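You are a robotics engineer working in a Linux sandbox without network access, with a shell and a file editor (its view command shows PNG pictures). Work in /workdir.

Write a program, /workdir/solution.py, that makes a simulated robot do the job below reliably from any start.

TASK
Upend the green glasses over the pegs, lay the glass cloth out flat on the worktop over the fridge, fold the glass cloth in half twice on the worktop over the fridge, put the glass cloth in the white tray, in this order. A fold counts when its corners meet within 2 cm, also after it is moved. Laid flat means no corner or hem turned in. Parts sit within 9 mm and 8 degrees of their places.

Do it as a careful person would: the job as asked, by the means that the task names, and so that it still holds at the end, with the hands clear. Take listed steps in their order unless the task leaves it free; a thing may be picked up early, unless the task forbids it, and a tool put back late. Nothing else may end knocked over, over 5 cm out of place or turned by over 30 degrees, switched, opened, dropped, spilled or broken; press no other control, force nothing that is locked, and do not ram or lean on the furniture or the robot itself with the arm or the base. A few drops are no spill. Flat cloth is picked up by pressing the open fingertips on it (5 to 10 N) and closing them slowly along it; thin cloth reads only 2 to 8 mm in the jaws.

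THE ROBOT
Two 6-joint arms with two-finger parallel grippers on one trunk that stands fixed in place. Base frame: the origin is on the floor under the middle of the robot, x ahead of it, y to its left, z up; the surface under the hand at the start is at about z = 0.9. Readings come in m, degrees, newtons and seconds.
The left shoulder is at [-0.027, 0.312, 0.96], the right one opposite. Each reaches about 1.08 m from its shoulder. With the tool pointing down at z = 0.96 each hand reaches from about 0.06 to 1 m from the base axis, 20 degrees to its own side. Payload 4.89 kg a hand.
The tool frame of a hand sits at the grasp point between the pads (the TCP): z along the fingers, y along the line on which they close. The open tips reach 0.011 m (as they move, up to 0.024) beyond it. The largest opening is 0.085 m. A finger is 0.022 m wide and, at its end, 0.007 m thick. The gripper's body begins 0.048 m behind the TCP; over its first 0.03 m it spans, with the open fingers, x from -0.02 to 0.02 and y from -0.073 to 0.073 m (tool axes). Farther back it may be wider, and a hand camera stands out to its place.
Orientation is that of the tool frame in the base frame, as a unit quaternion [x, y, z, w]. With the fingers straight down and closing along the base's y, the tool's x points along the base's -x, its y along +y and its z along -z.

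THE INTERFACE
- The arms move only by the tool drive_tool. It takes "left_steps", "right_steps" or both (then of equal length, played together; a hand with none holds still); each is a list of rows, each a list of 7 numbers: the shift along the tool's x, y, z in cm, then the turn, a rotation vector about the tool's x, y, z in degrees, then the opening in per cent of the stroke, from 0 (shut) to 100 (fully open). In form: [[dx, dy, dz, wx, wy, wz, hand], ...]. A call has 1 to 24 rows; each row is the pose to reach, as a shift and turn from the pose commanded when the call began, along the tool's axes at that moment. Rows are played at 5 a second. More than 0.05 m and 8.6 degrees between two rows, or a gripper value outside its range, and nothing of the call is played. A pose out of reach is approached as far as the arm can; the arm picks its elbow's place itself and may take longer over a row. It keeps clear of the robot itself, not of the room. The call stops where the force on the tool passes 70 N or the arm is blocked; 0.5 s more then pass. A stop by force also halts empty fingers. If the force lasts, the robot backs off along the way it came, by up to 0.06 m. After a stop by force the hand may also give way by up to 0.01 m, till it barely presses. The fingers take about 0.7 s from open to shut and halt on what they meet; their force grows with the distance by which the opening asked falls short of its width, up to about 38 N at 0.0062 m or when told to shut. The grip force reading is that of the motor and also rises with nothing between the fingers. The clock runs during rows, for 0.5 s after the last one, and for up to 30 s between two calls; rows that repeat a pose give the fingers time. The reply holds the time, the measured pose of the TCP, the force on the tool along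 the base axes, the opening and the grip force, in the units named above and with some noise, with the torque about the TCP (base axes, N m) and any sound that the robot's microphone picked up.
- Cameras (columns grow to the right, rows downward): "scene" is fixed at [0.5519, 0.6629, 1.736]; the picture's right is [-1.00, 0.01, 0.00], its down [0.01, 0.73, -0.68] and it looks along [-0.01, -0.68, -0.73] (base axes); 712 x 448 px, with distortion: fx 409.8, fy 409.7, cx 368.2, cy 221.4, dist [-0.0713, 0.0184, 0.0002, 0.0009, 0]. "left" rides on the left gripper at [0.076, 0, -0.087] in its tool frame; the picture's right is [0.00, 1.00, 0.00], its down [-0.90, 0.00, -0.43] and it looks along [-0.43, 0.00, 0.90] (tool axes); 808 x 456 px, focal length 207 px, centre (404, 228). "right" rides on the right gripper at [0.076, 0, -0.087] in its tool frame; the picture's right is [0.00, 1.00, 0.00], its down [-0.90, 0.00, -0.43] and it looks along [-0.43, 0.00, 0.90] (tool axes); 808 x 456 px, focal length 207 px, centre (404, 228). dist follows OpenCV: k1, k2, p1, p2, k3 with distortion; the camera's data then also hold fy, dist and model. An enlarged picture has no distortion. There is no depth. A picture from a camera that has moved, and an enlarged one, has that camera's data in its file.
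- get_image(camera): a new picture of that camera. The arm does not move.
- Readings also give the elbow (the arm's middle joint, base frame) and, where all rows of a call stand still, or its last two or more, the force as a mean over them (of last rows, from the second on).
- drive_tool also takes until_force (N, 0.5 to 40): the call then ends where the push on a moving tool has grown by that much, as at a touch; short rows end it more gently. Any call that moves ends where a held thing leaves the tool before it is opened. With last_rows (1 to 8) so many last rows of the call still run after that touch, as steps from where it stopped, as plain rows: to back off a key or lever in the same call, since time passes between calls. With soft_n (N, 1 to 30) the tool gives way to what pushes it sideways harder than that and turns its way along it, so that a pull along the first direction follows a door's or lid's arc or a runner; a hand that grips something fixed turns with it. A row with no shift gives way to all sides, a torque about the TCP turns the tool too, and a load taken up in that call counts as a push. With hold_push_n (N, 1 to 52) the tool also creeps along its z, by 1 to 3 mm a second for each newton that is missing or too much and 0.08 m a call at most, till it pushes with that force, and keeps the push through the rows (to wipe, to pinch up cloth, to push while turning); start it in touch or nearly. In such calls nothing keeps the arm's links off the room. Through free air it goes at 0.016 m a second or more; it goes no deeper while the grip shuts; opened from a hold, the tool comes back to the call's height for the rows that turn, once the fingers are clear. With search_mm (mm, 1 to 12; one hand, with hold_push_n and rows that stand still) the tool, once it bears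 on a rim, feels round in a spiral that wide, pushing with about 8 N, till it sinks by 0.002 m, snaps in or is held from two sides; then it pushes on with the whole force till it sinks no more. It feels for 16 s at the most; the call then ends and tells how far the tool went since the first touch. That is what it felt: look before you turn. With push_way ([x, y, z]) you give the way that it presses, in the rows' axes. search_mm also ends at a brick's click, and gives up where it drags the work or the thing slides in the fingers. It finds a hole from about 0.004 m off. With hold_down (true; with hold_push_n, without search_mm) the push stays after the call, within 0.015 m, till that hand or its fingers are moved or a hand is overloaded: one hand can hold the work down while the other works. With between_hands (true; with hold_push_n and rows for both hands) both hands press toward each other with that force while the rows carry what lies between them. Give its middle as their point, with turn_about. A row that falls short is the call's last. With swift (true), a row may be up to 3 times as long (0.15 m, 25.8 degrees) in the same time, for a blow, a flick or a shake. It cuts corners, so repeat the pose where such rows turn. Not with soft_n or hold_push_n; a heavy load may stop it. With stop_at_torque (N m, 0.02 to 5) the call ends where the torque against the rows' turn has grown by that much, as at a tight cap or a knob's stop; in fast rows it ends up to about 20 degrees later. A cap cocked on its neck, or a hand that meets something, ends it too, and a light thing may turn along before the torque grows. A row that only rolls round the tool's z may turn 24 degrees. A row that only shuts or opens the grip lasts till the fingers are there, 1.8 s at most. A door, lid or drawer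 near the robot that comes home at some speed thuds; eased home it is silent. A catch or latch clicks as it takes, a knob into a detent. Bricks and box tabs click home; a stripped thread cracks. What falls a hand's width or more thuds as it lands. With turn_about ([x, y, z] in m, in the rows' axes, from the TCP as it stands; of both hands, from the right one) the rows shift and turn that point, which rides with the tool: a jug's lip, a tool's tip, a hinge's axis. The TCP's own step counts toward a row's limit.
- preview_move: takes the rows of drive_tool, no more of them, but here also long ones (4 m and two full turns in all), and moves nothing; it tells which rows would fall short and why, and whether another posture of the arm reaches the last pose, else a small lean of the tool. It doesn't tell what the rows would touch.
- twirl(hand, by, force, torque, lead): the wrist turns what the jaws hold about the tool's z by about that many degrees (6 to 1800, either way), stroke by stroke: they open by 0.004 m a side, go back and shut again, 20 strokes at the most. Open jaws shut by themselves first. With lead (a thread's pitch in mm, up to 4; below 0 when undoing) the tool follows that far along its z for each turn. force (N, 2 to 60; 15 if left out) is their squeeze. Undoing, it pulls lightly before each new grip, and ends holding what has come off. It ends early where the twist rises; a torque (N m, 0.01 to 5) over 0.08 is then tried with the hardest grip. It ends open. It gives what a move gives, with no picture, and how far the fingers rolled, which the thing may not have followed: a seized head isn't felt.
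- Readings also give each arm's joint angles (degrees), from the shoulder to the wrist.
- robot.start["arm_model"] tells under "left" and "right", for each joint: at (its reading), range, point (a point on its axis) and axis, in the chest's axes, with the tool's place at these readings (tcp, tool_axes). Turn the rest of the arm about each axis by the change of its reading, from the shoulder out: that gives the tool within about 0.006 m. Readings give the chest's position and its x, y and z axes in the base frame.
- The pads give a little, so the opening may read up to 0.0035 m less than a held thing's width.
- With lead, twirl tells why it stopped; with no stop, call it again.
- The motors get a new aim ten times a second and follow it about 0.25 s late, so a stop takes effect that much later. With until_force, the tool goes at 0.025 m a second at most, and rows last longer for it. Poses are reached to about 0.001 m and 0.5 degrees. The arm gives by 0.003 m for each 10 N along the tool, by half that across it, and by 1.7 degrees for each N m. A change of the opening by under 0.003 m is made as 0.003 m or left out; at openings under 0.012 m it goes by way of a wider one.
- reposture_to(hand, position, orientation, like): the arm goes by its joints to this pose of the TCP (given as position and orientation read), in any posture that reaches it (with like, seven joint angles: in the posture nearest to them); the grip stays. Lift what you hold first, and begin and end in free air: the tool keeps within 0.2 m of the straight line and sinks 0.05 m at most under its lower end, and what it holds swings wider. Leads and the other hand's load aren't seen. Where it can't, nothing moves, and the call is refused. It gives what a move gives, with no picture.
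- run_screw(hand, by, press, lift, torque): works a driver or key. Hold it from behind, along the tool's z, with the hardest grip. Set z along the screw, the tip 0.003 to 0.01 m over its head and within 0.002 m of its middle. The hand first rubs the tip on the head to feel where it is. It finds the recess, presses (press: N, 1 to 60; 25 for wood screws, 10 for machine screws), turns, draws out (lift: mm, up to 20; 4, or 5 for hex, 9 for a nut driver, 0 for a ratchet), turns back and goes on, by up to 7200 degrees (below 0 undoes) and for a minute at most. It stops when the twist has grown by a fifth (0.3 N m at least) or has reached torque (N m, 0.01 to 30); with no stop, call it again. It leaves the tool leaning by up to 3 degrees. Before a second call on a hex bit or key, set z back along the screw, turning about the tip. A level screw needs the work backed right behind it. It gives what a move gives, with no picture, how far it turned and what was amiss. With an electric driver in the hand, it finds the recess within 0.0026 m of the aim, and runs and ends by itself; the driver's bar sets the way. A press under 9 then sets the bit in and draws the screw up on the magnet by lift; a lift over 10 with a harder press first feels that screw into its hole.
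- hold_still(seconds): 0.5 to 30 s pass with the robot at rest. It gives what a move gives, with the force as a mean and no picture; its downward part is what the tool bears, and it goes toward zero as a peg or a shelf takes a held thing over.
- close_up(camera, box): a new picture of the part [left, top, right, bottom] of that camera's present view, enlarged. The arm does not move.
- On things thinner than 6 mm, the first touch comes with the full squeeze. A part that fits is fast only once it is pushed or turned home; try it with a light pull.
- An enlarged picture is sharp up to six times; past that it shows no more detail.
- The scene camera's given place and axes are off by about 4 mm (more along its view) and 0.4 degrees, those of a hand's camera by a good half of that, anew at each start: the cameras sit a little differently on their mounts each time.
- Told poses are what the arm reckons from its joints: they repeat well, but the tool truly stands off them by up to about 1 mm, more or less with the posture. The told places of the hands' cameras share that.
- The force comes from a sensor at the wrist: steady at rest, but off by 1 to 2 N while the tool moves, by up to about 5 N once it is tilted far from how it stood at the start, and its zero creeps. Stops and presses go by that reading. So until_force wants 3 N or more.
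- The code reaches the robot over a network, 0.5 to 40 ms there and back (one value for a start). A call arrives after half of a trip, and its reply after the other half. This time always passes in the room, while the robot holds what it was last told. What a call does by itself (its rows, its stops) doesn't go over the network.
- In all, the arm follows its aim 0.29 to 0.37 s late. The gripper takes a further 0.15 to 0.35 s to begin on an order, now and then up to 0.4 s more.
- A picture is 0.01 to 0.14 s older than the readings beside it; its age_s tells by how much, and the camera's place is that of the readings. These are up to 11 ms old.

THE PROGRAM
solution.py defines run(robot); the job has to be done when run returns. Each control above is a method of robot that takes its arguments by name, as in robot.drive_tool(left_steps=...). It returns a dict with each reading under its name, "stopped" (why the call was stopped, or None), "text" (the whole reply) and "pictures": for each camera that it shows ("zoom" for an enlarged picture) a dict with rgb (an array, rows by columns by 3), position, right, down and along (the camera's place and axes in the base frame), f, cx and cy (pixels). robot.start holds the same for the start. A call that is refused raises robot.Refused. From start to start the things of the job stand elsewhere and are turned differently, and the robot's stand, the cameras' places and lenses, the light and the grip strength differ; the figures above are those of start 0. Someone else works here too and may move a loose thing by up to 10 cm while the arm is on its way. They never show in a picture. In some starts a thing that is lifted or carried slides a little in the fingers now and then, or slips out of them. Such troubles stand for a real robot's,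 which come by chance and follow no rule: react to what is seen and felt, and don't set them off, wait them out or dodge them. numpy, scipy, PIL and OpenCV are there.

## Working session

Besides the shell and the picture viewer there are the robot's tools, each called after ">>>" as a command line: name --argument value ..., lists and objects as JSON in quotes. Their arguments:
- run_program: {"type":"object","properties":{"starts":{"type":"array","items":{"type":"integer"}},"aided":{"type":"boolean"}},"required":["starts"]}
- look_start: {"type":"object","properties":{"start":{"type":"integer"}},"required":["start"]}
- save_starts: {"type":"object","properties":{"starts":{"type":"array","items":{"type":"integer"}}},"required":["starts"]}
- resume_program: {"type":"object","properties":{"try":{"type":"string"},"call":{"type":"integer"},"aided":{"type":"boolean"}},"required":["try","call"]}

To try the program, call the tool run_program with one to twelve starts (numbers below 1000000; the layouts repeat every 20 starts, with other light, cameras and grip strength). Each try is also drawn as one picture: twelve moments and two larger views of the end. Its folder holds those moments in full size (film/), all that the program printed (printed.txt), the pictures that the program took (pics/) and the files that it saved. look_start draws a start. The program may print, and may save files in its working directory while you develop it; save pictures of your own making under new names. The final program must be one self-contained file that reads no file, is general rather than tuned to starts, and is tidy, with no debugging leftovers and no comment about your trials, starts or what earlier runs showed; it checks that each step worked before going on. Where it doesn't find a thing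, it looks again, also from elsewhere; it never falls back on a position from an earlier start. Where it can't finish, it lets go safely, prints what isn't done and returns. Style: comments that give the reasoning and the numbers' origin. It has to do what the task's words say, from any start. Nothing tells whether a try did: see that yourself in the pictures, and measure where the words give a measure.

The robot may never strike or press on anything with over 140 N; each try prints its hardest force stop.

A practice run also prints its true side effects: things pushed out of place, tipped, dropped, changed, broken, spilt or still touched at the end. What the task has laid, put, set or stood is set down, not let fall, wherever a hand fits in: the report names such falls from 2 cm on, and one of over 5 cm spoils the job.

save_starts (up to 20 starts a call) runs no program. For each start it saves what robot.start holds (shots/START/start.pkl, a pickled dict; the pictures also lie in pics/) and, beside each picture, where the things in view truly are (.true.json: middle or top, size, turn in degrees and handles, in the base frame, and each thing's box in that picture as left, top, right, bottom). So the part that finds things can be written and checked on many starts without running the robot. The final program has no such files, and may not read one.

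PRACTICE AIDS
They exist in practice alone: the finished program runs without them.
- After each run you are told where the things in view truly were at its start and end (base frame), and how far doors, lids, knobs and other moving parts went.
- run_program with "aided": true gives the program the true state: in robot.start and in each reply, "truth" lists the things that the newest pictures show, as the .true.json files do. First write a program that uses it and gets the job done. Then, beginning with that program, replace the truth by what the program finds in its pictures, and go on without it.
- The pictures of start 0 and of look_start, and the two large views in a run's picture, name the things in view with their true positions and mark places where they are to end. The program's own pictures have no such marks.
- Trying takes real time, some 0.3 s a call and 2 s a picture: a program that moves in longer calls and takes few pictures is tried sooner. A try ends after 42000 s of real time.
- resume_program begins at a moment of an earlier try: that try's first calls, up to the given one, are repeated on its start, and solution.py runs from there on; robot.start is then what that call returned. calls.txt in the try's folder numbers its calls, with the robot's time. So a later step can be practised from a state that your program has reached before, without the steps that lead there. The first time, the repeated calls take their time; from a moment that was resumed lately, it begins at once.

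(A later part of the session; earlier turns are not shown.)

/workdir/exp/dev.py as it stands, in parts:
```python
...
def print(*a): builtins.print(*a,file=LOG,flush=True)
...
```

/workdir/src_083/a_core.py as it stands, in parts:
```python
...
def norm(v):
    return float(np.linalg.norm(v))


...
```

>>> run_program --starts '[172,173,174,175,176,177,178,179,180,181,182,183]'

```text
start 172: the program ran to its end; ended at 624 s after 314 calls; force stops 0; side effects: none; picture: runs/083_start172/film.png
truly, at the start (base frame, m): peg board middle [0.829, -0.344, 0.947], turned -73.0 degrees; green juice glass middle [0.687, -0.064, 0.97], turned -99.0 degrees; green juice glass middle [0.682, -0.258, 0.97], turned -96.0 degrees; green juice glass middle [0.675, -0.36, 0.97], turned -98.0 degrees; green juice glass middle [0.681, -0.441, 0.97], turned -104.0 degrees; green juice glass middle [0.697, -0.538, 0.97], turned -88.0 degrees; glass cloth middle [0.473, -0.271, 0.916], its own corners [[0.364, -0.347, 0.901], [0.594, -0.361, 0.903], [0.588, -0.199, 0.901], [0.357, -0.215, 0.901]], 28% lying open; worktop over the fridge top [0.57, 0.06, 0.9], turned -90.0 degrees; cloth tray top [0.49, -0.482, 0.904], turned -2.0 degrees; white tray middle [0.49, -0.482, 0.915], turned -2.0 degrees
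truly, at the end (base frame, m): peg board middle [0.829, -0.344, 0.947], turned -73.0 degrees; green juice glass middle [0.788, -0.209, 0.986], turned -81.0 degrees; green juice glass middle [0.828, -0.344, 0.986], turned -77.0 degrees; green juice glass middle [0.87, -0.48, 0.986], turned 165.0 degrees; green juice glass middle [0.849, -0.412, 0.986], turned 178.0 degrees; green juice glass middle [0.807, -0.278, 0.986], turned 122.0 degrees; glass cloth middle [0.483, -0.48, 0.909], its own corners [[0.367, -0.528, 0.905], [0.368, -0.532, 0.906], [0.364, -0.526, 0.911], [0.374, -0.53, 0.905]], 26% lying open; worktop over the fridge top [0.57, 0.06, 0.9], turned -90.0 degrees; cloth tray top [0.49, -0.482, 0.904], turned -2.0 degrees; white tray middle [0.49, -0.482, 0.915], turned -2.0 degrees
truly, parts that move: kitchen scale tare button slides from 0 (shut) to 2 (open) mm: -0 at the start, -0 to -0 on the way, -0 at the end; fridge wall switch turns from 0 (shut) to 14 (open) degrees: -0 at the start, -0 to -0 on the way, -0 at the end; kettle switch turns from 0 (shut) to 14 (open) degrees: 0 at the start, 0 to 0 on the way, 0 at the end
Done: the glasses are on the pegs and the folded cloth is in the tray.

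start 173: the program ran to its end; ended at 859 s after 419 calls; force stops 0; side effects: none; picture: runs/083_start173/film.png
truly, at the start (base frame, m): peg board middle [0.845, -0.29, 0.947], turned -100.0 degrees; green juice glass middle [0.584, -0.115, 0.97], turned -110.0 degrees; green juice glass middle [0.643, -0.275, 0.97], turned -62.0 degrees; green juice glass middle [0.675, -0.364, 0.97], turned -103.0 degrees; green juice glass middle [0.708, -0.435, 0.97], turned -80.0 degrees; green juice glass middle [0.69, -0.532, 0.97], turned -65.0 degrees; glass cloth middle [0.473, -0.271, 0.916], its own corners [[0.364, -0.347, 0.901], [0.594, -0.36, 0.903], [0.588, -0.198, 0.901], [0.357, -0.215, 0.901]], 28% lying open; worktop over the fridge top [0.57, 0.06, 0.9], turned -90.0 degrees; cloth tray top [0.484, -0.489, 0.904], turned 4.0 degrees; white tray middle [0.484, -0.489, 0.915], turned 4.0 degrees
truly, at the end (base frame, m): peg board middle [0.845, -0.29, 0.947], turned -100.0 degrees; green juice glass middle [0.841, -0.294, 0.986], turned 24.0 degrees; green juice glass middle [0.817, -0.429, 0.986], turned -177.0 degrees; green juice glass middle [0.853, -0.224, 0.986], turned -16.0 degrees; green juice glass middle [0.866, -0.154, 0.986], turned -164.0 degrees; green juice glass middle [0.829, -0.362, 0.986], turned -132.0 degrees; glass cloth middle [0.481, -0.489, 0.909], its own corners [[0.371, -0.552, 0.905], [0.375, -0.554, 0.907], [0.371, -0.554, 0.909], [0.38, -0.559, 0.905]], 26% lying open; worktop over the fridge top [0.57, 0.06, 0.9], turned -90.0 degrees; cloth tray top [0.484, -0.489, 0.904], turned 4.0 degrees; white tray middle [0.484, -0.489, 0.915], turned 4.0 degrees; small wine glass middle [0.62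, 0.495, 0.976], turned -90.0 degrees
truly, parts that move: kitchen scale tare button slides from 0 (shut) to 2 (open) mm: -0 at the start, -0 to -0 on the way, -0 at the end; fridge wall switch turns from 0 (shut) to 14 (open) degrees: -0 at the start, -0 to -0 on the way, -0 at the end; kettle switch turns from 0 (shut) to 14 (open) degrees: 0 at the start, 0 to 0 on the way, 0 at the end
Going on with the glasses, though the right hand holds no glass.
Done: the glasses are on the pegs and the folded cloth is in the tray.

start 174: the program ran to its end; ended at 615 s after 314 calls; force stops 0; side effects: none; picture: runs/083_start174/film.png
truly, at the start (base frame, m): peg board middle [0.769, -0.394, 0.947], turned -92.0 degrees; green juice glass middle [0.618, -0.175, 0.97], turned -90.0 degrees; green juice glass middle [0.683, -0.269, 0.97], turned -84.0 degrees; green juice glass middle [0.673, -0.343, 0.97], turned -80.0 degrees; green juice glass middle [0.68, -0.437, 0.97], turned -91.0 degrees; green juice glass middle [0.675, -0.551, 0.97], turned -102.0 degrees; glass cloth middle [0.473, -0.271, 0.916], its own corners [[0.364, -0.347, 0.901], [0.594, -0.361, 0.903], [0.588, -0.199, 0.901], [0.357, -0.215, 0.901]], 28% lying open; worktop over the fridge top [0.57, 0.06, 0.9], turned -90.0 degrees; cloth tray top [0.49, -0.488, 0.904], turned 3.0 degrees; white tray middle [0.49, -0.488, 0.915], turned 3.0 degrees
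truly, at the end (base frame, m): peg board middle [0.769, -0.394, 0.947], turned -92.0 degrees; green juice glass middle [0.767, -0.397, 0.986], turned -13.0 degrees; green juice glass middle [0.766, -0.465, 0.986], turned 176.0 degrees; green juice glass middle [0.772, -0.254, 0.986], turned -33.0 degrees; green juice glass middle [0.77, -0.326, 0.986], turned -32.0 degrees; green juice glass middle [0.765, -0.534, 0.986], turned 114.0 degrees; glass cloth middle [0.491, -0.488, 0.909], its own corners [[0.379, -0.549, 0.906], [0.383, -0.548, 0.908], [0.382, -0.55, 0.91], [0.384, -0.55, 0.905]], 26% lying open; worktop over the fridge top [0.57, 0.06, 0.9], turned -90.0 degrees; cloth tray top [0.49, -0.488, 0.904], turned 3.0 degrees; white tray middle [0.49, -0.488, 0.915], turned 3.0 degrees; small wine glass middle [0.62, 0.495, 0.976], turned -90.0 degrees
truly, parts that move: kitchen scale tare button slides from 0 (shut) to 2 (open) mm: -0 at the start, -0 to -0 on the way, -0 at the end; fridge wall switch turns from 0 (shut) to 14 (open) degrees: -0 at the start, -0 to -0 on the way, -0 at the end; top right counter drawer slides from 0 (shut) to 655 (open) mm: 0 at the start, 0 to 0 on the way, 0 at the end; kettle switch turns from 0 (shut) to 14 (open) degrees: 0 at the start, 0 to 0 on the way, 0 at the end
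Done: the glasses are on the pegs and the folded cloth is in the tray.

start 175: the program ran to its end; ended at 742 s after 370 calls; force stops 0; side effects: none; picture: runs/083_start175/film.png
truly, at the start (base frame, m): peg board middle [0.806, -0.375, 0.947], turned -89.0 degrees; green juice glass middle [0.624, -0.168, 0.97], turned -69.0 degrees; green juice glass middle [0.69, -0.277, 0.97], turned -84.0 degrees; green juice glass middle [0.68, -0.365, 0.97], turned -95.0 degrees; green juice glass middle [0.674, -0.445, 0.97], turned -90.0 degrees; green juice glass middle [0.71, -0.516, 0.97], turned -118.0 degrees; glass cloth middle [0.473, -0.271, 0.916], its own corners [[0.364, -0.347, 0.901], [0.594, -0.36, 0.903], [0.588, -0.198, 0.901], [0.357, -0.215, 0.901]], 28% lying open; worktop over the fridge top [0.57, 0.06, 0.9], turned -90.0 degrees; cloth tray top [0.464, -0.485, 0.904], turned 5.0 degrees; white tray middle [0.464, -0.485, 0.915], turned 5.0 degrees
truly, at the end (base frame, m): peg board middle [0.806, -0.375, 0.947], turned -89.0 degrees; green juice glass middle [0.805, -0.449, 0.986], turned 160.0 degrees; green juice glass middle [0.804, -0.31, 0.986], turned 171.0 degrees; green juice glass middle [0.807, -0.38, 0.986], turned -22.0 degrees; green juice glass middle [0.808, -0.239, 0.986], turned -134.0 degrees; green juice glass middle [0.804, -0.519, 0.986], turned -178.0 degrees; glass cloth middle [0.469, -0.489, 0.909], its own corners [[0.362, -0.555, 0.905], [0.363, -0.557, 0.906], [0.36, -0.557, 0.908], [0.369, -0.558, 0.905]], 26% lying open; worktop over the fridge top [0.57, 0.06, 0.9], turned -90.0 degrees; cloth tray top [0.464, -0.485, 0.904], turned 5.0 degrees; white tray middle [0.464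, -0.485, 0.915], turned 5.0 degrees
truly, parts that move: kitchen scale tare button slides from 0 (shut) to 2 (open) mm: -0 at the start, -0 to -0 on the way, -0 at the end; fridge wall switch turns from 0 (shut) to 14 (open) degrees: -0 at the start, -0 to -0 on the way, -0 at the end; kettle switch turns from 0 (shut) to 14 (open) degrees: 0 at the start, 0 to 0 on the way, 0 at the end
Done: the glasses are on the pegs and the folded cloth is in the tray.

start 176: the program ran to its end; ended at 639 s after 314 calls; force stops 0; side effects: none; picture: runs/083_start176/film.png
truly, at the start (base frame, m): peg board middle [0.807, -0.375, 0.947], turned -86.0 degrees; green juice glass middle [0.65, -0.182, 0.97], turned -96.0 degrees; green juice glass middle [0.664, -0.256, 0.97], turned -93.0 degrees; green juice glass middle [0.689, -0.348, 0.97], turned -69.0 degrees; green juice glass middle [0.679, -0.447, 0.97], turned -98.0 degrees; green juice glass middle [0.675, -0.534, 0.97], turned -64.0 degrees; glass cloth middle [0.473, -0.271, 0.916], its own corners [[0.364, -0.347, 0.901], [0.594, -0.361, 0.903], [0.588, -0.199, 0.901], [0.357, -0.215, 0.901]], 28% lying open; worktop over the fridge top [0.57, 0.06, 0.9], turned -90.0 degrees; cloth tray top [0.448, -0.496, 0.904], turned 0.0 degrees; white tray middle [0.448, -0.496, 0.915], turned 0.0 degrees
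truly, at the end (base frame, m): peg board middle [0.807, -0.375, 0.947], turned -86.0 degrees; green juice glass middle [0.799, -0.23, 0.986], turned -84.0 degrees; green juice glass middle [0.815, -0.509, 0.986], turned 155.0 degrees; green juice glass middle [0.803, -0.302, 0.986], turned 168.0 degrees; green juice glass middle [0.805, -0.371, 0.986], turned -142.0 degrees; green juice glass middle [0.81, -0.44, 0.986], turned 84.0 degrees; glass cloth middle [0.434, -0.483, 0.912], its own corners [[0.348, -0.551, 0.908], [0.343, -0.55, 0.912], [0.342, -0.554, 0.918], [0.331, -0.541, 0.905]], 23% lying open; worktop over the fridge top [0.57, 0.06, 0.9], turned -90.0 degrees; cloth tray top [0.448, -0.496, 0.904], turned 0.0 degrees; white tray middle [0.448, -0.496, 0.915], turned 0.0 degrees; small wine glass middle [0.62, 0.495, 0.976], turned -90.0 degrees
truly, parts that move: kitchen scale tare button slides from 0 (shut) to 2 (open) mm: -0 at the start, -0 to -0 on the way, -0 at the end; fridge wall switch turns from 0 (shut) to 14 (open) degrees: -0 at the start, -0 to -0 on the way, -0 at the end; kettle switch turns from 0 (shut) to 14 (open) degrees: 0 at the start, 0 to 0 on the way, 0 at the end
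Done: the glasses are on the pegs and the folded cloth is in the tray.

start 177: the program ran to its end; ended at 761 s after 372 calls; force stops 0; side effects: none; picture: runs/083_start177/film.png
truly, at the start (base frame, m): peg board middle [0.845, -0.304, 0.947], turned -81.0 degrees; green juice glass middle [0.649, -0.127, 0.97], turned -116.0 degrees; green juice glass middle [0.636, -0.262, 0.97], turned -78.0 degrees; green juice glass middle [0.729, -0.312, 0.97], turned -82.0 degrees; green juice glass middle [0.661, -0.444, 0.97], turned -97.0 degrees; green juice glass middle [0.716, -0.528, 0.97], turned -78.0 degrees; glass cloth middle [0.473, -0.271, 0.916], its own corners [[0.364, -0.347, 0.901], [0.594, -0.361, 0.903], [0.588, -0.199, 0.901], [0.357, -0.215, 0.901]], 28% lying open; worktop over the fridge top [0.57, 0.06, 0.9], turned -90.0 degrees; cloth tray top [0.464, -0.495, 0.904], turned -1.0 degrees; white tray middle [0.464, -0.495, 0.915], turned -1.0 degrees
truly, at the end (base frame, m): peg board middle [0.845, -0.304, 0.947], turned -81.0 degrees; green juice glass middle [0.838, -0.236, 0.986], turned -135.0 degrees; green juice glass middle [0.859, -0.375, 0.986], turned -175.0 degrees; green juice glass middle [0.846, -0.301, 0.986], turned -167.0 degrees; green juice glass middle [0.87, -0.443, 0.986], turned -169.0 degrees; green juice glass middle [0.824, -0.164, 0.986], turned 133.0 degrees; glass cloth middle [0.473, -0.497, 0.909], its own corners [[0.356, -0.554, 0.907], [0.372, -0.563, 0.905], [0.366, -0.561, 0.907], [0.357, -0.556, 0.905]], 26% lying open; worktop over the fridge top [0.57, 0.06, 0.9], turned -90.0 degrees; cloth tray top [0.464, -0.495, 0.904], turned -1.0 degrees; white tray middle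 [0.464, -0.495, 0.915], turned -1.0 degrees; small wine glass middle [0.62, 0.495, 0.976], turned -90.0 degrees
truly, parts that move: kitchen scale tare button slides from 0 (shut) to 2 (open) mm: -0 at the start, -0 to -0 on the way, -0 at the end; fridge wall switch turns from 0 (shut) to 14 (open) degrees: -0 at the start, -0 to -0 on the way, -0 at the end; kettle switch turns from 0 (shut) to 14 (open) degrees: 0 at the start, 0 to 0 on the way, 0 at the end
Going on with the cloth, though a corner is doubled over in the jaws.
Done: the glasses are on the pegs and the folded cloth is in the tray.

start 178: the program ran to its end; ended at 624 s after 314 calls; force stops 0; side effects: none; picture: runs/083_start178/film.png
truly, at the start (base frame, m): peg board middle [0.769, -0.328, 0.947], turned -91.0 degrees; green juice glass middle [0.58, -0.124, 0.97], turned -59.0 degrees; green juice glass middle [0.683, -0.271, 0.97], turned -103.0 degrees; green juice glass middle [0.687, -0.349, 0.97], turned -93.0 degrees; green juice glass middle [0.677, -0.435, 0.97], turned -100.0 degrees; green juice glass middle [0.681, -0.549, 0.97], turned -73.0 degrees; glass cloth middle [0.473, -0.271, 0.916], its own corners [[0.364, -0.347, 0.901], [0.594, -0.36, 0.903], [0.588, -0.198, 0.901], [0.357, -0.215, 0.901]], 28% lying open; worktop over the fridge top [0.57, 0.06, 0.9], turned -90.0 degrees; cloth tray top [0.482, -0.489, 0.904], turned 2.0 degrees; white tray middle [0.482, -0.489, 0.915], turned 2.0 degrees
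truly, at the end (base frame, m): peg board middle [0.769, -0.328, 0.947], turned -91.0 degrees; green juice glass middle [0.765, -0.397, 0.986], turned 145.0 degrees; green juice glass middle [0.767, -0.256, 0.986], turned -166.0 degrees; green juice glass middle [0.764, -0.327, 0.986], turned -166.0 degrees; green juice glass middle [0.765, -0.187, 0.986], turned -109.0 degrees; green juice glass middle [0.762, -0.467, 0.986], turned 133.0 degrees; glass cloth middle [0.478, -0.487, 0.91], its own corners [[0.362, -0.541, 0.905], [0.369, -0.538, 0.907], [0.363, -0.539, 0.909], [0.37, -0.544, 0.905]], 26% lying open; worktop over the fridge top [0.57, 0.06, 0.9], turned -90.0 degrees; cloth tray top [0.482, -0.489, 0.904], turned 2.0 degrees; white tray middle [0.482, -0.489, 0.915], turned 2.0 degrees; small wine glass middle [0.62, 0.495, 0.976], turned -90.0 degrees
truly, parts that move: kitchen scale tare button slides from 0 (shut) to 2 (open) mm: -0 at the start, -0 to -0 on the way, -0 at the end; fridge wall switch turns from 0 (shut) to 14 (open) degrees: -0 at the start, -0 to -0 on the way, -0 at the end; kettle switch turns from 0 (shut) to 14 (open) degrees: 0 at the start, 0 to 0 on the way, 0 at the end
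Done: the glasses are on the pegs and the folded cloth is in the tray.

start 179: the program ran to its end; ended at 613 s after 312 calls; force stops 0; side effects: none; picture: runs/083_start179/film.png
truly, at the start (base frame, m): peg board middle [0.812, -0.369, 0.947], turned -81.0 degrees; green juice glass middle [0.631, -0.154, 0.97], turned -68.0 degrees; green juice glass middle [0.691, -0.261, 0.97], turned -73.0 degrees; green juice glass middle [0.653, -0.35, 0.97], turned -76.0 degrees; green juice glass middle [0.646, -0.445, 0.97], turned -86.0 degrees; green juice glass middle [0.664, -0.527, 0.97], turned -93.0 degrees; glass cloth middle [0.473, -0.271, 0.916], its own corners [[0.364, -0.347, 0.901], [0.594, -0.361, 0.903], [0.588, -0.199, 0.901], [0.357, -0.215, 0.901]], 28% lying open; worktop over the fridge top [0.57, 0.06, 0.9], turned -90.0 degrees; cloth tray top [0.461, -0.49, 0.904], turned -3.0 degrees; white tray middle [0.461, -0.49, 0.915], turned -3.0 degrees
truly, at the end (base frame, m): peg board middle [0.812, -0.369, 0.947], turned -81.0 degrees; green juice glass middle [0.821, -0.44, 0.986], turned 169.0 degrees; green juice glass middle [0.812, -0.369, 0.986], turned -88.0 degrees; green juice glass middle [0.803, -0.301, 0.986], turned 176.0 degrees; green juice glass middle [0.831, -0.507, 0.986], turned 146.0 degrees; green juice glass middle [0.788, -0.23, 0.986], turned -145.0 degrees; glass cloth middle [0.473, -0.492, 0.909], its own corners [[0.356, -0.541, 0.905], [0.358, -0.541, 0.907], [0.356, -0.541, 0.909], [0.362, -0.544, 0.905]], 26% lying open; worktop over the fridge top [0.57, 0.06, 0.9], turned -90.0 degrees; cloth tray top [0.461, -0.49, 0.904], turned -3.0 degrees; white tray middle [0.461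, -0.49, 0.915], turned -3.0 degrees
truly, parts that move: kitchen scale tare button slides from 0 (shut) to 2 (open) mm: -0 at the start, -0 to -0 on the way, -0 at the end; fridge wall switch turns from 0 (shut) to 14 (open) degrees: -0 at the start, -0 to -0 on the way, -0 at the end; kettle switch turns from 0 (shut) to 14 (open) degrees: 0 at the start, 0 to 0 on the way, 0 at the end
Done: the glasses are on the pegs and the folded cloth is in the tray.

start 180: the program ran to its end; ended at 646 s after 314 calls; force stops 0; side effects: none; picture: runs/083_start180/film.png
truly, at the start (base frame, m): peg board middle [0.861, -0.254, 0.947], turned -72.0 degrees; green juice glass middle [0.638, -0.128, 0.97], turned -93.0 degrees; green juice glass middle [0.671, -0.285, 0.97], turned -112.0 degrees; green juice glass middle [0.689, -0.37, 0.97], turned -83.0 degrees; green juice glass middle [0.68, -0.442, 0.97], turned -90.0 degrees; green juice glass middle [0.675, -0.522, 0.97], turned -99.0 degrees; glass cloth middle [0.473, -0.271, 0.916], its own corners [[0.364, -0.347, 0.901], [0.594, -0.361, 0.903], [0.588, -0.199, 0.901], [0.357, -0.215, 0.901]], 28% lying open; worktop over the fridge top [0.57, 0.06, 0.9], turned -90.0 degrees; cloth tray top [0.454, -0.483, 0.904], turned -1.0 degrees; white tray middle [0.454, -0.483, 0.915], turned -1.0 degrees
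truly, at the end (base frame, m): peg board middle [0.861, -0.254, 0.947], turned -72.0 degrees; green juice glass middle [0.905, -0.39, 0.986], turned -87.0 degrees; green juice glass middle [0.882, -0.323, 0.986], turned 172.0 degrees; green juice glass middle [0.821, -0.123, 0.986], turned -157.0 degrees; green juice glass middle [0.864, -0.256, 0.986], turned 121.0 degrees; green juice glass middle [0.843, -0.19, 0.986], turned 161.0 degrees; glass cloth middle [0.459, -0.484, 0.909], its own corners [[0.343, -0.538, 0.905], [0.347, -0.534, 0.908], [0.344, -0.534, 0.909], [0.346, -0.542, 0.905]], 26% lying open; worktop over the fridge top [0.57, 0.06, 0.9], turned -90.0 degrees; cloth tray top [0.454, -0.483, 0.904], turned -1.0 degrees; white tray middle [0.454, -0.483, 0.915], turned -1.0 degrees; small wine glass middle [0.62, 0.495, 0.976], turned -90.0 degrees
truly, parts that move: kitchen scale tare button slides from 0 (shut) to 2 (open) mm: -0 at the start, -0 to -0 on the way, -0 at the end; fridge wall switch turns from 0 (shut) to 14 (open) degrees: -0 at the start, -0 to -0 on the way, -0 at the end; kettle switch turns from 0 (shut) to 14 (open) degrees: 0 at the start, 0 to 0 on the way, 0 at the end
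Done: the glasses are on the pegs and the folded cloth is in the tray.

start 181: the program ran to its end; ended at 650 s after 322 calls; force stops 0; side effects: none; picture: runs/083_start181/film.png
truly, at the start (base frame, m): peg board middle [0.844, -0.355, 0.947], turned -86.0 degrees; green juice glass middle [0.727, -0.176, 0.97], turned -108.0 degrees; green juice glass middle [0.656, -0.282, 0.97], turned -66.0 degrees; green juice glass middle [0.716, -0.363, 0.97], turned -56.0 degrees; green juice glass middle [0.658, -0.448, 0.97], turned -85.0 degrees; green juice glass middle [0.699, -0.54, 0.97], turned -74.0 degrees; glass cloth middle [0.473, -0.271, 0.916], its own corners [[0.364, -0.347, 0.901], [0.594, -0.361, 0.903], [0.588, -0.199, 0.901], [0.357, -0.215, 0.901]], 28% lying open; worktop over the fridge top [0.57, 0.06, 0.9], turned -90.0 degrees; cloth tray top [0.477, -0.482, 0.904], turned 2.0 degrees; white tray middle [0.477, -0.482, 0.915], turned 2.0 degrees
truly, at the end (base frame, m): peg board middle [0.844, -0.355, 0.947], turned -86.0 degrees; green juice glass middle [0.856, -0.497, 0.986], turned -126.0 degrees; green juice glass middle [0.849, -0.426, 0.986], turned 179.0 degrees; green juice glass middle [0.845, -0.357, 0.986], turned 179.0 degrees; green juice glass middle [0.836, -0.284, 0.986], turned 155.0 degrees; green juice glass middle [0.833, -0.215, 0.986], turned 96.0 degrees; glass cloth middle [0.482, -0.484, 0.909], its own corners [[0.37, -0.547, 0.906], [0.376, -0.541, 0.908], [0.372, -0.543, 0.91], [0.373, -0.551, 0.905]], 26% lying open; worktop over the fridge top [0.57, 0.06, 0.9], turned -90.0 degrees; cloth tray top [0.477, -0.482, 0.904], turned 2.0 degrees; white tray middle [0.477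, -0.482, 0.915], turned 2.0 degrees; small wine glass middle [0.62, 0.495, 0.976], turned -90.0 degrees
truly, parts that move: fridge wall switch turns from 0 (shut) to 14 (open) degrees: -0 at the start, -0 to -0 on the way, -0 at the end; kitchen scale tare button slides from 0 (shut) to 2 (open) mm: -0 at the start, -0 to -0 on the way, -0 at the end; kettle switch turns from 0 (shut) to 14 (open) degrees: 0 at the start, 0 to 0 on the way, 0 at the end
Going on with the glasses, though the right hand holds no glass.
Done: the glasses are on the pegs and the folded cloth is in the tray.

start 182: the program ran to its end; ended at 641 s after 313 calls; force stops 0; side effects: none; picture: runs/083_start182/film.png
truly, at the start (base frame, m): peg board middle [0.879, -0.278, 0.947], turned -88.0 degrees; green juice glass middle [0.625, -0.199, 0.97], turned -111.0 degrees; green juice glass middle [0.644, -0.282, 0.97], turned -70.0 degrees; green juice glass middle [0.738, -0.367, 0.97], turned -104.0 degrees; green juice glass middle [0.681, -0.446, 0.97], turned -92.0 degrees; green juice glass middle [0.687, -0.52, 0.97], turned -72.0 degrees; glass cloth middle [0.473, -0.271, 0.916], its own corners [[0.364, -0.347, 0.901], [0.594, -0.361, 0.903], [0.588, -0.199, 0.901], [0.357, -0.215, 0.901]], 28% lying open; worktop over the fridge top [0.57, 0.06, 0.9], turned -90.0 degrees; cloth tray top [0.485, -0.486, 0.904], turned 4.0 degrees; white tray middle [0.485, -0.486, 0.915], turned 4.0 degrees
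truly, at the end (base frame, m): peg board middle [0.879, -0.278, 0.947], turned -88.0 degrees; green juice glass middle [0.876, -0.21, 0.986], turned 8.0 degrees; green juice glass middle [0.884, -0.422, 0.986], turned 179.0 degrees; green juice glass middle [0.875, -0.141, 0.986], turned -70.0 degrees; green juice glass middle [0.881, -0.35, 0.986], turned 137.0 degrees; green juice glass middle [0.876, -0.281, 0.986], turned -97.0 degrees; glass cloth middle [0.482, -0.484, 0.909], its own corners [[0.378, -0.551, 0.906], [0.372, -0.545, 0.906], [0.369, -0.546, 0.919], [0.382, -0.553, 0.905]], 27% lying open; worktop over the fridge top [0.57, 0.06, 0.9], turned -90.0 degrees; cloth tray top [0.485, -0.486, 0.904], turned 4.0 degrees; white tray middle [0.485, -0.486, 0.915], turned 4.0 degrees; small wine glass middle [0.62, 0.495, 0.976], turned -90.0 degrees
truly, parts that move: kitchen scale tare button slides from 0 (shut) to 2 (open) mm: -0 at the start, -0 to -0 on the way, -0 at the end; fridge wall switch turns from 0 (shut) to 14 (open) degrees: -0 at the start, -0 to -0 on the way, -0 at the end; kettle switch turns from 0 (shut) to 14 (open) degrees: 0 at the start, 0 to 0 on the way, 0 at the end
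Done: the glasses are on the pegs and the folded cloth is in the tray.

start 183: the program ran to its end; ended at 632 s after 312 calls; force stops 0; side effects: none; picture: runs/083_start183/film.png
truly, at the start (base frame, m): peg board middle [0.872, -0.247, 0.947], turned -78.0 degrees; green juice glass middle [0.712, -0.091, 0.97], turned -89.0 degrees; green juice glass middle [0.641, -0.271, 0.97], turned -94.0 degrees; green juice glass middle [0.694, -0.336, 0.97], turned -87.0 degrees; green juice glass middle [0.719, -0.447, 0.97], turned -81.0 degrees; green juice glass middle [0.706, -0.533, 0.97], turned -79.0 degrees; glass cloth middle [0.473, -0.271, 0.916], its own corners [[0.364, -0.347, 0.901], [0.594, -0.361, 0.903], [0.588, -0.199, 0.901], [0.357, -0.215, 0.901]], 28% lying open; worktop over the fridge top [0.57, 0.06, 0.9], turned -90.0 degrees; cloth tray top [0.494, -0.49, 0.904], turned -1.0 degrees; white tray middle [0.494, -0.49, 0.915], turned -1.0 degrees
truly, at the end (base frame, m): peg board middle [0.872, -0.247, 0.947], turned -78.0 degrees; green juice glass middle [0.845, -0.113, 0.986], turned -142.0 degrees; green juice glass middle [0.898, -0.385, 0.986], turned -116.0 degrees; green juice glass middle [0.86, -0.178, 0.986], turned -153.0 degrees; green juice glass middle [0.885, -0.318, 0.986], turned 131.0 degrees; green juice glass middle [0.872, -0.247, 0.986], turned 130.0 degrees; glass cloth middle [0.496, -0.49, 0.909], its own corners [[0.381, -0.542, 0.906], [0.382, -0.542, 0.908], [0.381, -0.543, 0.91], [0.386, -0.544, 0.905]], 26% lying open; worktop over the fridge top [0.57, 0.06, 0.9], turned -90.0 degrees; cloth tray top [0.494, -0.49, 0.904], turned -1.0 degrees; white tray middle [0.494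, -0.49, 0.915], turned -1.0 degrees; small wine glass middle [0.62, 0.495, 0.976], turned -90.0 degrees
truly, parts that move: kitchen scale tare button slides from 0 (shut) to 2 (open) mm: -0 at the start, -0 to -0 on the way, -0 at the end; fridge wall switch turns from 0 (shut) to 14 (open) degrees: -0 at the start, -0 to -0 on the way, -0 at the end; kettle switch turns from 0 (shut) to 14 (open) degrees: 0 at the start, 0 to 0 on the way, 0 at the end
Done: the glasses are on the pegs and the folded cloth is in the tray.
```

```bash
cd /workdir && python - <<'E'
import numpy as np
C={176:[[0.348,-0.551,0.908],[0.343,-0.55,0.912],[0.342,-0.554,0.918],[0.331,-0.541,0.905]],177:[[0.356,-0.554,0.907],[0.372,-0.563,0.905],[0.366,-0.561,0.907],[0.357,-0.556,0.905]],182:[[0.378,-0.551,0.906],[0.372,-0.545,0.906],[0.369,-0.546,0.919],[0.382,-0.553,0.905]]}
for k,c in C.items():
    c=np.array(c); print(k,round(1000*np.linalg.norm(c[:,None]-c,axis=-1).max(),1))
E
cat src/e_cloth.py | sed -n 1,330p
```

```text
176 21.4
177 18.5
182 20.3


# The cloth, measured flat; and where it is worked on: on the worktop over the fridge (x 0.32 to 0.82,
# y -0.24 to 0.36), as far from the peg board's side as the reach of both hands allows.
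CLOTH_LENGTH, CLOTH_WIDTH = 0.44, 0.32
HANGING = np.array([0.5, 0.06, 0.36])
WORKTOP = Map((FRONT_EDGE, 0.83), (-0.58, 0.39))
LOOKOUTS = {"left": Pose([0.57, 0.21, 1.26], down()), "right": Pose([0.56, -0.23, 1.25], down())}
OVER_TRAY = Pose([0.47, -0.45, 1.15], down())
ASIDE = Pose([0.45, -0.3, 1.2], down(45))
SURVEY_BOXES = {"left": [104, 0, 604, 282], "right": [204, 0, 704, 282]}
# Beyond this y the right camera cannot rule out the lamp's glare in the left one, which has to look twice.
FAR_LEFT = 0.345

# Two ways to take a corner, as (depth along its diagonal, opening). On an open corner the jaws raise a pleat
# beside the hem that is to be held, from which the cloth hangs smooth. A bunched-up one they take whole.
PLEAT, BUNCH, PINCH_PUSH = (0.037, 0.048), (0.026, 0.066), 7
# Empty jaws read up to 0.4 mm, held cloth 1.3 mm or more. A full pleat reads 1.9 mm or more; a thinner
# pinch has only the hem's rim, which pulls out under the cloth's weight.
HOLDS_CLOTH, GOOD_PINCH = 0.0008, 0.0018
# By the number of layers: how far a hem is made to jut over the worktop's edge for a finger to get under
# it (one layer droops soonest; several never end quite flush), and how far behind it a red line runs.
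OVERHANG, RED_LINE = {1: 0.016, 2: 0.019, 4: 0.03}, {1: 0.04, 2: 0.06, 4: None}
# Shut jaws read 0.7 mm and 0.85 mm for each layer: less than THINNEST means that some are missing, and more
# than DOUBLED that a single one is bent back on itself.
THINNEST, DOUBLED = {1: 0.001, 2: 0.00195, 4: 0.00335}, 0.00215
# The jaws take it 4 mm off that edge and 22 mm inside its corners, pointing 35 degrees forward: more,
# and the elbows fold up.
GRIP_X, GRIP_INSIDE, SCOOP_TILT = FRONT_EDGE - 0.004, 0.022, 35
# Pressed with 9 N, a single layer follows the fingers in full; under more, the lowest lags by 3 mm.
SHOVE_PUSH, SHOVE_LAG = 9, {1: 0.0, 2: 0.003, 4: 0.003}
# The hands' way round a fold sets where its crease forms. With this much added to its height the upper
# corners land on the lower ones; the hands stop short of there by the slack that runs out when they let go.
BEND, RUN_ON = {1: 0.005, 2: 0.017}, {1: 0.011, 2: 0.025}
# Eight times the turns of an undisturbed job: enough to spread the cloth afresh twice.
TURNS = 100


class Hem:
    """Two hands that hold the ends of an edge and move as one.

    `line` is the heading from the right hand to the left one, `twists` are the hands' yaws against it.
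    """

    def __init__(self, grips, twists, leans=None):
        across = grips["left"] - grips["right"]
        self.middle, self.half = (grips["left"] + grips["right"]) / 2, norm(across) / 2
        self.line = 90 + wrapped(bearing(across) - 90)
        self.twists, self.leans = twists, leans or dict.fromkeys(SIDES, 0.0)

    def poses(self, middle, height, line=90.0, tilt=0.0, half=None):
        """Both hands, with their fingertips this high over the worktop; `tilt` leans them forward for reach."""
        return {side: fingertips_at(at(middle, TABLE + height) + sign * (half or self.half) * heading(line),
                                    spin(Y, -tilt) @ down(line + self.twists[side], self.leans[side]))
                for side, sign in zip(SIDES, (1, -1))}


def grip_for(corner, wider=0.0):
    depth, opening = PLEAT if corner.match else BUNCH
    return depth + wider * (0.7 if corner.match else 0.5), opening + wider


def grip_yaw(corner, first):
    return corner.edge(first) if corner.match else corner.heading


def rising(place, height):
    """The shift that takes a place at least this high over the worktop.

    Rising straight up at the front edge would swing the right elbow against the wall, so from 5 cm up it goes ahead.
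    """
    return np.maximum(np.array([min(0.45, 3 * height), -np.inf, TABLE + height]) - place, 0)


def by_side(stations):
    return {side: [station[side] for station in stations] for side in stations[0]}


def lower_finger_at(place, R, opening):
    """The pose that puts the tip of a tilted hand's lower pad there."""
    return fingertips_at(place + opening / 2 * R[:, 1] * np.sign(R[2, 1]), R, opening)


class ClothWork:
    """Spreads the cloth, folds it twice and lays it in the tray."""

    def __init__(self, body, tray, posts):
        self.body, self.tray, self.posts = body, tray, posts
        self.last_held, self.tried = [], []
        self.layers, self.short_end, self.facing = 1, -1, False
        # What was done to it last; the ironings in all; the ironings and trailings since it was last draped.
        self.just, self.ironings, self.ironed, self.trails = None, 0, 0, 0
        self.pulled, self.slant, self.reversals, self.kinked = 0, 0.0, 0, False

    # Looking

    def withdraw(self):
        """Both hands to their lookouts, each turning the way round that leaves the most room."""
        body, options = self.body, []
        for turns in itertools.product((0, 180), repeat=2):
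            ways = {}
            for side, turn in zip(SIDES, turns):
                free, raised = [body.aim[side].shifted(rising(body.aim[side].p, height)) for height in (0.05, 0.14)]
                halfway = raised.toward(LOOKOUTS[side], 0.5)
                ways[side] = [free, raised, Pose(halfway.p, spin(Z, turn) @ halfway.R), LOOKOUTS[side]]
            options.append((min(body.room(ways, 0.03, self.posts), 0.01) - sum(turns) * 1e-5, len(options), ways))
        body.opening.update(left=0.0, right=0.0)
        body.go(**max(options)[2])

    def survey(self):
        """Look at the worktop with both hands' cameras, if need be from other places; None if no cloth is seen."""
        body = self.body
        self.withdraw()
        if any(map(self.holds, SIDES)):
            raise Trouble("the cloth has caught on a finger")
        for shift in ((0, 0, 0), (0.1, -0.1, 0), (-0.08, -0.16, -0.03)):
            if any(shift):
                body.go(**{side: LOOKOUTS[side].shifted(shift) for side in SIDES})
            pictures = [body.look(side, SURVEY_BOXES[side]) for side in SIDES]
            self.tray = find_tray(pictures[1:], self.tray)
            if self.tray is None:
                continue
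            tray = self.tray.covers(WORKTOP.xy, 0.035)
            outline = pale_outline(pictures, WORKTOP, tray)
            if outline is not None and outline[:, 1].max() > FAR_LEFT + shift[1]:
                body.go(left=body.aim["left"].shifted(0.12 * Y))
                outline = pale_outline(pictures + [body.look("left", SURVEY_BOXES["left"])], WORKTOP, tray)
                body.go(left=LOOKOUTS["left"])
            if outline is not None:
                dev_sheet(body, Sheet(outline, pictures))  # dev
                return Sheet(outline, pictures)
        return None

    def curls_up(self, sheet):
        """Whether a near corner stands up by more than three times the 4 mm that the cameras' errors make."""
        return sheet.curl([sheet.pictures[0], self.body.look("right", [364, 0, 808, 250])]) > 0.012

    def sharpened(self, corner, pictures, reach):
        """The corner with its tip as near pictures show it, or None if it is not within reach of its old place."""
        area = Map.around(corner.p + 0.02 * corner.inward, reach + 0.05)
        outline = pale_outline(pictures, area, self.tray.covers(area.xy, 0.012))
        if outline is None:
            return None
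        seen = outline[np.argmin(outline @ corner.inward + (np.linalg.norm(outline - corner.p, axis=1) > reach))]
        print("   tip", mm(corner.p), mm(seen))  # dev
        return corner.moved(seen) if norm(seen - corner.p) < reach - 0.003 else None

    # Gripping

    @staticmethod
    def approach(corner, yaw, wider=0.0):
        """Two places to look at a corner from, far enough apart to tell glare from cloth, and the way down on it."""
        depth, opening = grip_for(corner, wider)
        return [fingertips_at(at(corner.p + inside * corner.inward, TABLE + height), down(yaw), opening)
                for inside, height in ((depth - 0.05, 0.14), (depth + 0.006, 0.085), (depth, 0.025), (depth, 0.006))]

    def pinch(self, corners, yaws):
        """Look at the corners from close by, then press the open fingers down and close them slowly.

        A pleat that stays shut while the other hand tries again is apt to keep a kink. So the hands close one
        after the other, and after a miss both begin afresh.
        """
        body, wider = self.body, dict.fromkeys(corners, 0.0)
        self.tried += [corner.p for corner in corners.values()]
        for more in (0.012, 0.006, 0.0):
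            openings = {side: grip_for(corner, wider[side])[1] for side, corner in corners.items()}
            pictures = {side: [] for side in corners}
            body.opening.update(openings)
            for station in (0, 1):
                body.go(**{side: self.approach(corners[side], yaws[side], wider[side])[station] for side in corners})
                for side in corners:
                    pictures[side].insert(0, body.look(side))
            corners = {side: self.sharpened(corner, pictures[side], 0.04) for side, corner in corners.items()}
            if None in corners.values():
                raise Trouble("a corner of the cloth is not where it was")
            body.go(**{side: self.approach(corners[side], yaws[side], wider[side])[2:] for side in corners})
            for side in sorted(corners, reverse=True):
                closing = [openings[side]] * 4 + [*np.arange(openings[side] - 0.006, 0.011, -0.006), 0, 0]
                self.work_jaws([side], closing, PINCH_PUSH)
                dev(body, "pinched")  # dev
                if body.width(side) < GOOD_PINCH:
                    # Cloth that slid under the fingers rises more readily between wider ones.
                    wider[side] = more
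                    break
            else:
                return
            for side in [side for side in corners if body.opening[side] == 0]:
                self.work_jaws([side], np.linspace(0.012, openings[side], 6), 3)
            body.go(**{side: body.aim[side].shifted(0.06 * Z) for side in corners})
        raise Trouble("the fingers do not catch the cloth")

    def work_jaws(self, sides, openings, push=None):
        """Move the jaws while the fingertips stay at their height, or keep pressing with `push`."""
        body = self.body
        tracks = {side: [(body.aim[side].back(tip(opening) - tip(body.opening[side])), opening) for opening in openings]
                  for side in sides}
        stopped = body.play(tracks, **({"hold_push_n": push} if push else {}))
        if stopped:
            raise Trouble(stopped)

    def holds(self, side):
        return self.body.opening[side] == 0 and HOLDS_CLOTH < self.body.width(side) < 0.025

    def check_hold(self):
        if not all(map(self.holds, SIDES)):
            raise Trouble("the cloth is not in the fingers")

    def carry(self, stations, step=0.03):
        self.body.go(step=step, **by_side(stations))
        self.check_hold()

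    def stretch(self, hem, middle, height, longest, tilt=0.0):
        """Part the hands till the edge pulls; ease it by the 3 mm that each hand runs on after that."""
        body = self.body
        body.play(body.tracks(by_side([hem.poses(middle, height, tilt=tilt, half=longest / 2)]), 0.0022), until_force=3)
        self.check_hold()
        hem.half = norm(body.fingertips("left") - body.fingertips("right")) / 2 - 0.003
        print("   span", round(2 * hem.half, 3), body.force("left"), body.force("right"))  # dev

    def let_go(self, opening=0.045):
        self.work_jaws(SIDES, [*np.linspace(0.012, opening, 4), opening, opening])
        self.body.go(step=0.025, **{side: self.body.aim[side].shifted(0.07 * Z) for side in SIDES})

    # Laying out flat

    def slide(self, sheet):
        """Press on the heap and draw it toward the worktop's middle: the corners that trail behind come open.

        The fingers press a little behind its middle, so as to take the whole of it along. Beyond about
        0.24 m, half the cloth's diagonal, the corners would be drawn together again.
        """
        body, shift = self.body, np.array([0.49, 0.04]) - sheet.middle
        way, far = unit(shift), min(norm(shift), 0.24)
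        start = sheet.middle - 0.036 * way + (0.05, 0)
        R = down(90 + wrapped(2 * (bearing(way) - 90)) / 2)
        body.opening["right"] = STROKE
        body.go(left=WAITING["left"],
                right=[fingertips_at(at(start, TABLE + up), R, STROKE) for up in (0.17, 0.025)])
        lengths = [0] * 7 + [*np.linspace(0.02, far, 12), far]
        track = [(body.aim["right"].shifted(length * at(way, 0)), STROKE) for length in lengths]
        body.play({"right": track}, hold_push_n=3)

    def plan_hold(self, pairs):
        """Of the ways to take a pair of corners, hang the cloth from them and drape it, the best one that has room.

        pairs holds (merit, a, b), where a's first edge leads to b.
        """
        options = []
        for (merit, a, b), left_holds_a, *flips in itertools.product(pairs, (True, False), (0, 180), (0, 180)):
            turn = abs(wrapped(bearing(a.p - b.p) + (-90 if left_holds_a else 90)))
            if turn < 120:
                # With its camera outside the corner a hand sees the tip best.
                options.append((merit - sum(flips) / 900 - turn / 400, a, b, left_holds_a, flips))
        for _, a, b, left_holds_a, flips in sorted(options, key=lambda option: -option[0]):
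            corners = dict(zip(SIDES, (a, b) if left_holds_a else (b, a)))
            yaws = {side: wrapped(grip_yaw(corner, corner is a) + flip)
                    for (side, corner), flip in zip(corners.items(), flips)}
            hem = Hem({side: corner.p + grip_for(corner)[0] * corner.inward for side, corner in corners.items()}, {})
            if hem.half < 0.07:
                continue
            for side, corner, back in zip(SIDES, corners.values(), (180, 0)):
                hem.twists[side] = yaws[side] - hem.line - wrapped(corner.edge(corner is a) + back - hem.line)
            shift, swing = HANGING[:2] - hem.middle, 90 - hem.line
            rise = [hem.poses(hem.middle + share * shift, up * HANGING[2], hem.line + turn * swing)
                    for share, up, turn in ((0, 0.17, 0), (0.5, 0.45, 0.1), (0.8, 0.72, 0.55), (1, 1, 1))]
            onward = by_side(rise + self.draping(hem, 0.175)[::3])
            ways = {side: self.approach(corners[side], yaws[side])[::3] + onward[side] for side in SIDES}
            opening = max(grip_for(a)[1], grip_for(b)[1])
            if self.body.room(ways, opening, self.posts) > 0.012 and self.body.in_reach(ways, opening):
                print("   option", left_holds_a, flips, round(hem.line), mm(a.p), round(a.match, 2), mm(b.p), round(b.match, 2), round(_, 1))  # dev
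                return corners, yaws, hem, rise
        return None

    def places(self, sheet):
        """Where to take the cloth, each with the odds that it is a corner: open corners, and the outline's spurs.

        A place where two tries have come to nothing is left out; where the hands held it last, little is to be gained.
        """
        odds = {corner: min(3 * corner.match - 1.7, 1.0) for corner in sheet.corners if corner.free > 0.03}
        spurs = [spur for spur in sheet.spurs() if all(norm(spur.p - corner.p) > 0.025 for corner in odds)]
        odds.update({spur: 0.1 + 10 * spur.free for spur in spurs})
        return {place: chance * (0.8 if any(norm(place.p - held) < 0.08 for held in self.last_held) else 1)
                for place, chance in odds.items() if sum(norm(place.p - tried) < 0.015 for tried in self.tried) < 2}

    def neighbours(self, sheet):
        """Pairs of places that seem to share an edge, with their merits. A long edge leaves less to hang."""
        odds, pairs = self.places(sheet), []
        for a, b in itertools.permutations(odds, 2):
            long_edge = a.long_first if a.match else not b.long_first
            shared = max(a.leads_to(b.p, True), b.leads_to(a.p, False))
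            if a.match and b.match and a.long_first != b.long_first and norm(b.p - a.p) < 0.025 + a.length(True):
                # Neighbours are mirror images, and the edge between them may lie in any curve. But so are the
                # peaks of a cloth that has been hung by its diagonal; their edges run on to its tips.
                facing = (heading(a.edge(True)) - heading(b.edge(False)))[:2] @ unit(b.p - a.p)
                onward = max((max(a.leads_to(place.p, True), b.leads_to(place.p, False))
                              for place in odds if place not in (a, b)), default=0.0)
                shared = max(shared, min(0.5 + 0.3 * facing, 1.0) * (1 - bool(self.last_held) * onward ** 2))
            chance = odds[a] * odds[b] * shared * (1 if long_edge else 0.8)
            if chance > 0.25:
                pairs.append((5 * chance, a, b))
        return pairs

    def far_ends(self, sheet):
        """Pairs of places far apart. Hung from any two corners, even opposite ones, the cloth bares the other two."""
        odds = self.places(sheet)
        pairs = [(10 * norm(b.p - a.p) + 3 * (odds[a] + odds[b]), a, b) for a, b in itertools.combinations(odds, 2)]
        return [pair for pair in pairs if pair[0] > 4.8]

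    @staticmethod
    def draping(hem, half):
        """The way on which the hanging cloth is laid toward the robot; the span tells which edge is held.

        A hem that lands curled under stays so, for cloth clings to cloth; so it is first drawn along
        while it barely touches, and then laid down at 45 degrees.
        """
        start, y, drop, lean = (0.69, HANGING[1], CLOTH_WIDTH, 20) if half > 0.15 else (0.73, 0.1, CLOTH_LENGTH, 42)
        return [hem.poses((x, y), up, tilt=tilt, half=half) for x, up, tilt in (
            (start, drop, lean), (start - 0.1, drop - 0.08, lean / 2), (0.395, 0.05, 0), (0.35, 0.008, 0))]

    def spread(self, pairs):
        """Hang the cloth from two corners and drape it over the worktop. False if no pair has room."""
        plan = self.plan_hold(pairs)
        if plan is None:
            return False
        corners, yaws, hem, rise = plan
        self.pinch(corners, yaws)
        self.carry(rise)
        self.stretch(hem, HANGING[:2], HANGING[2], 0.5)
        dev(self.body, "hang")  # dev
        # A corner that slips out on the way down still leaves the cloth spread enough to go on from.
```

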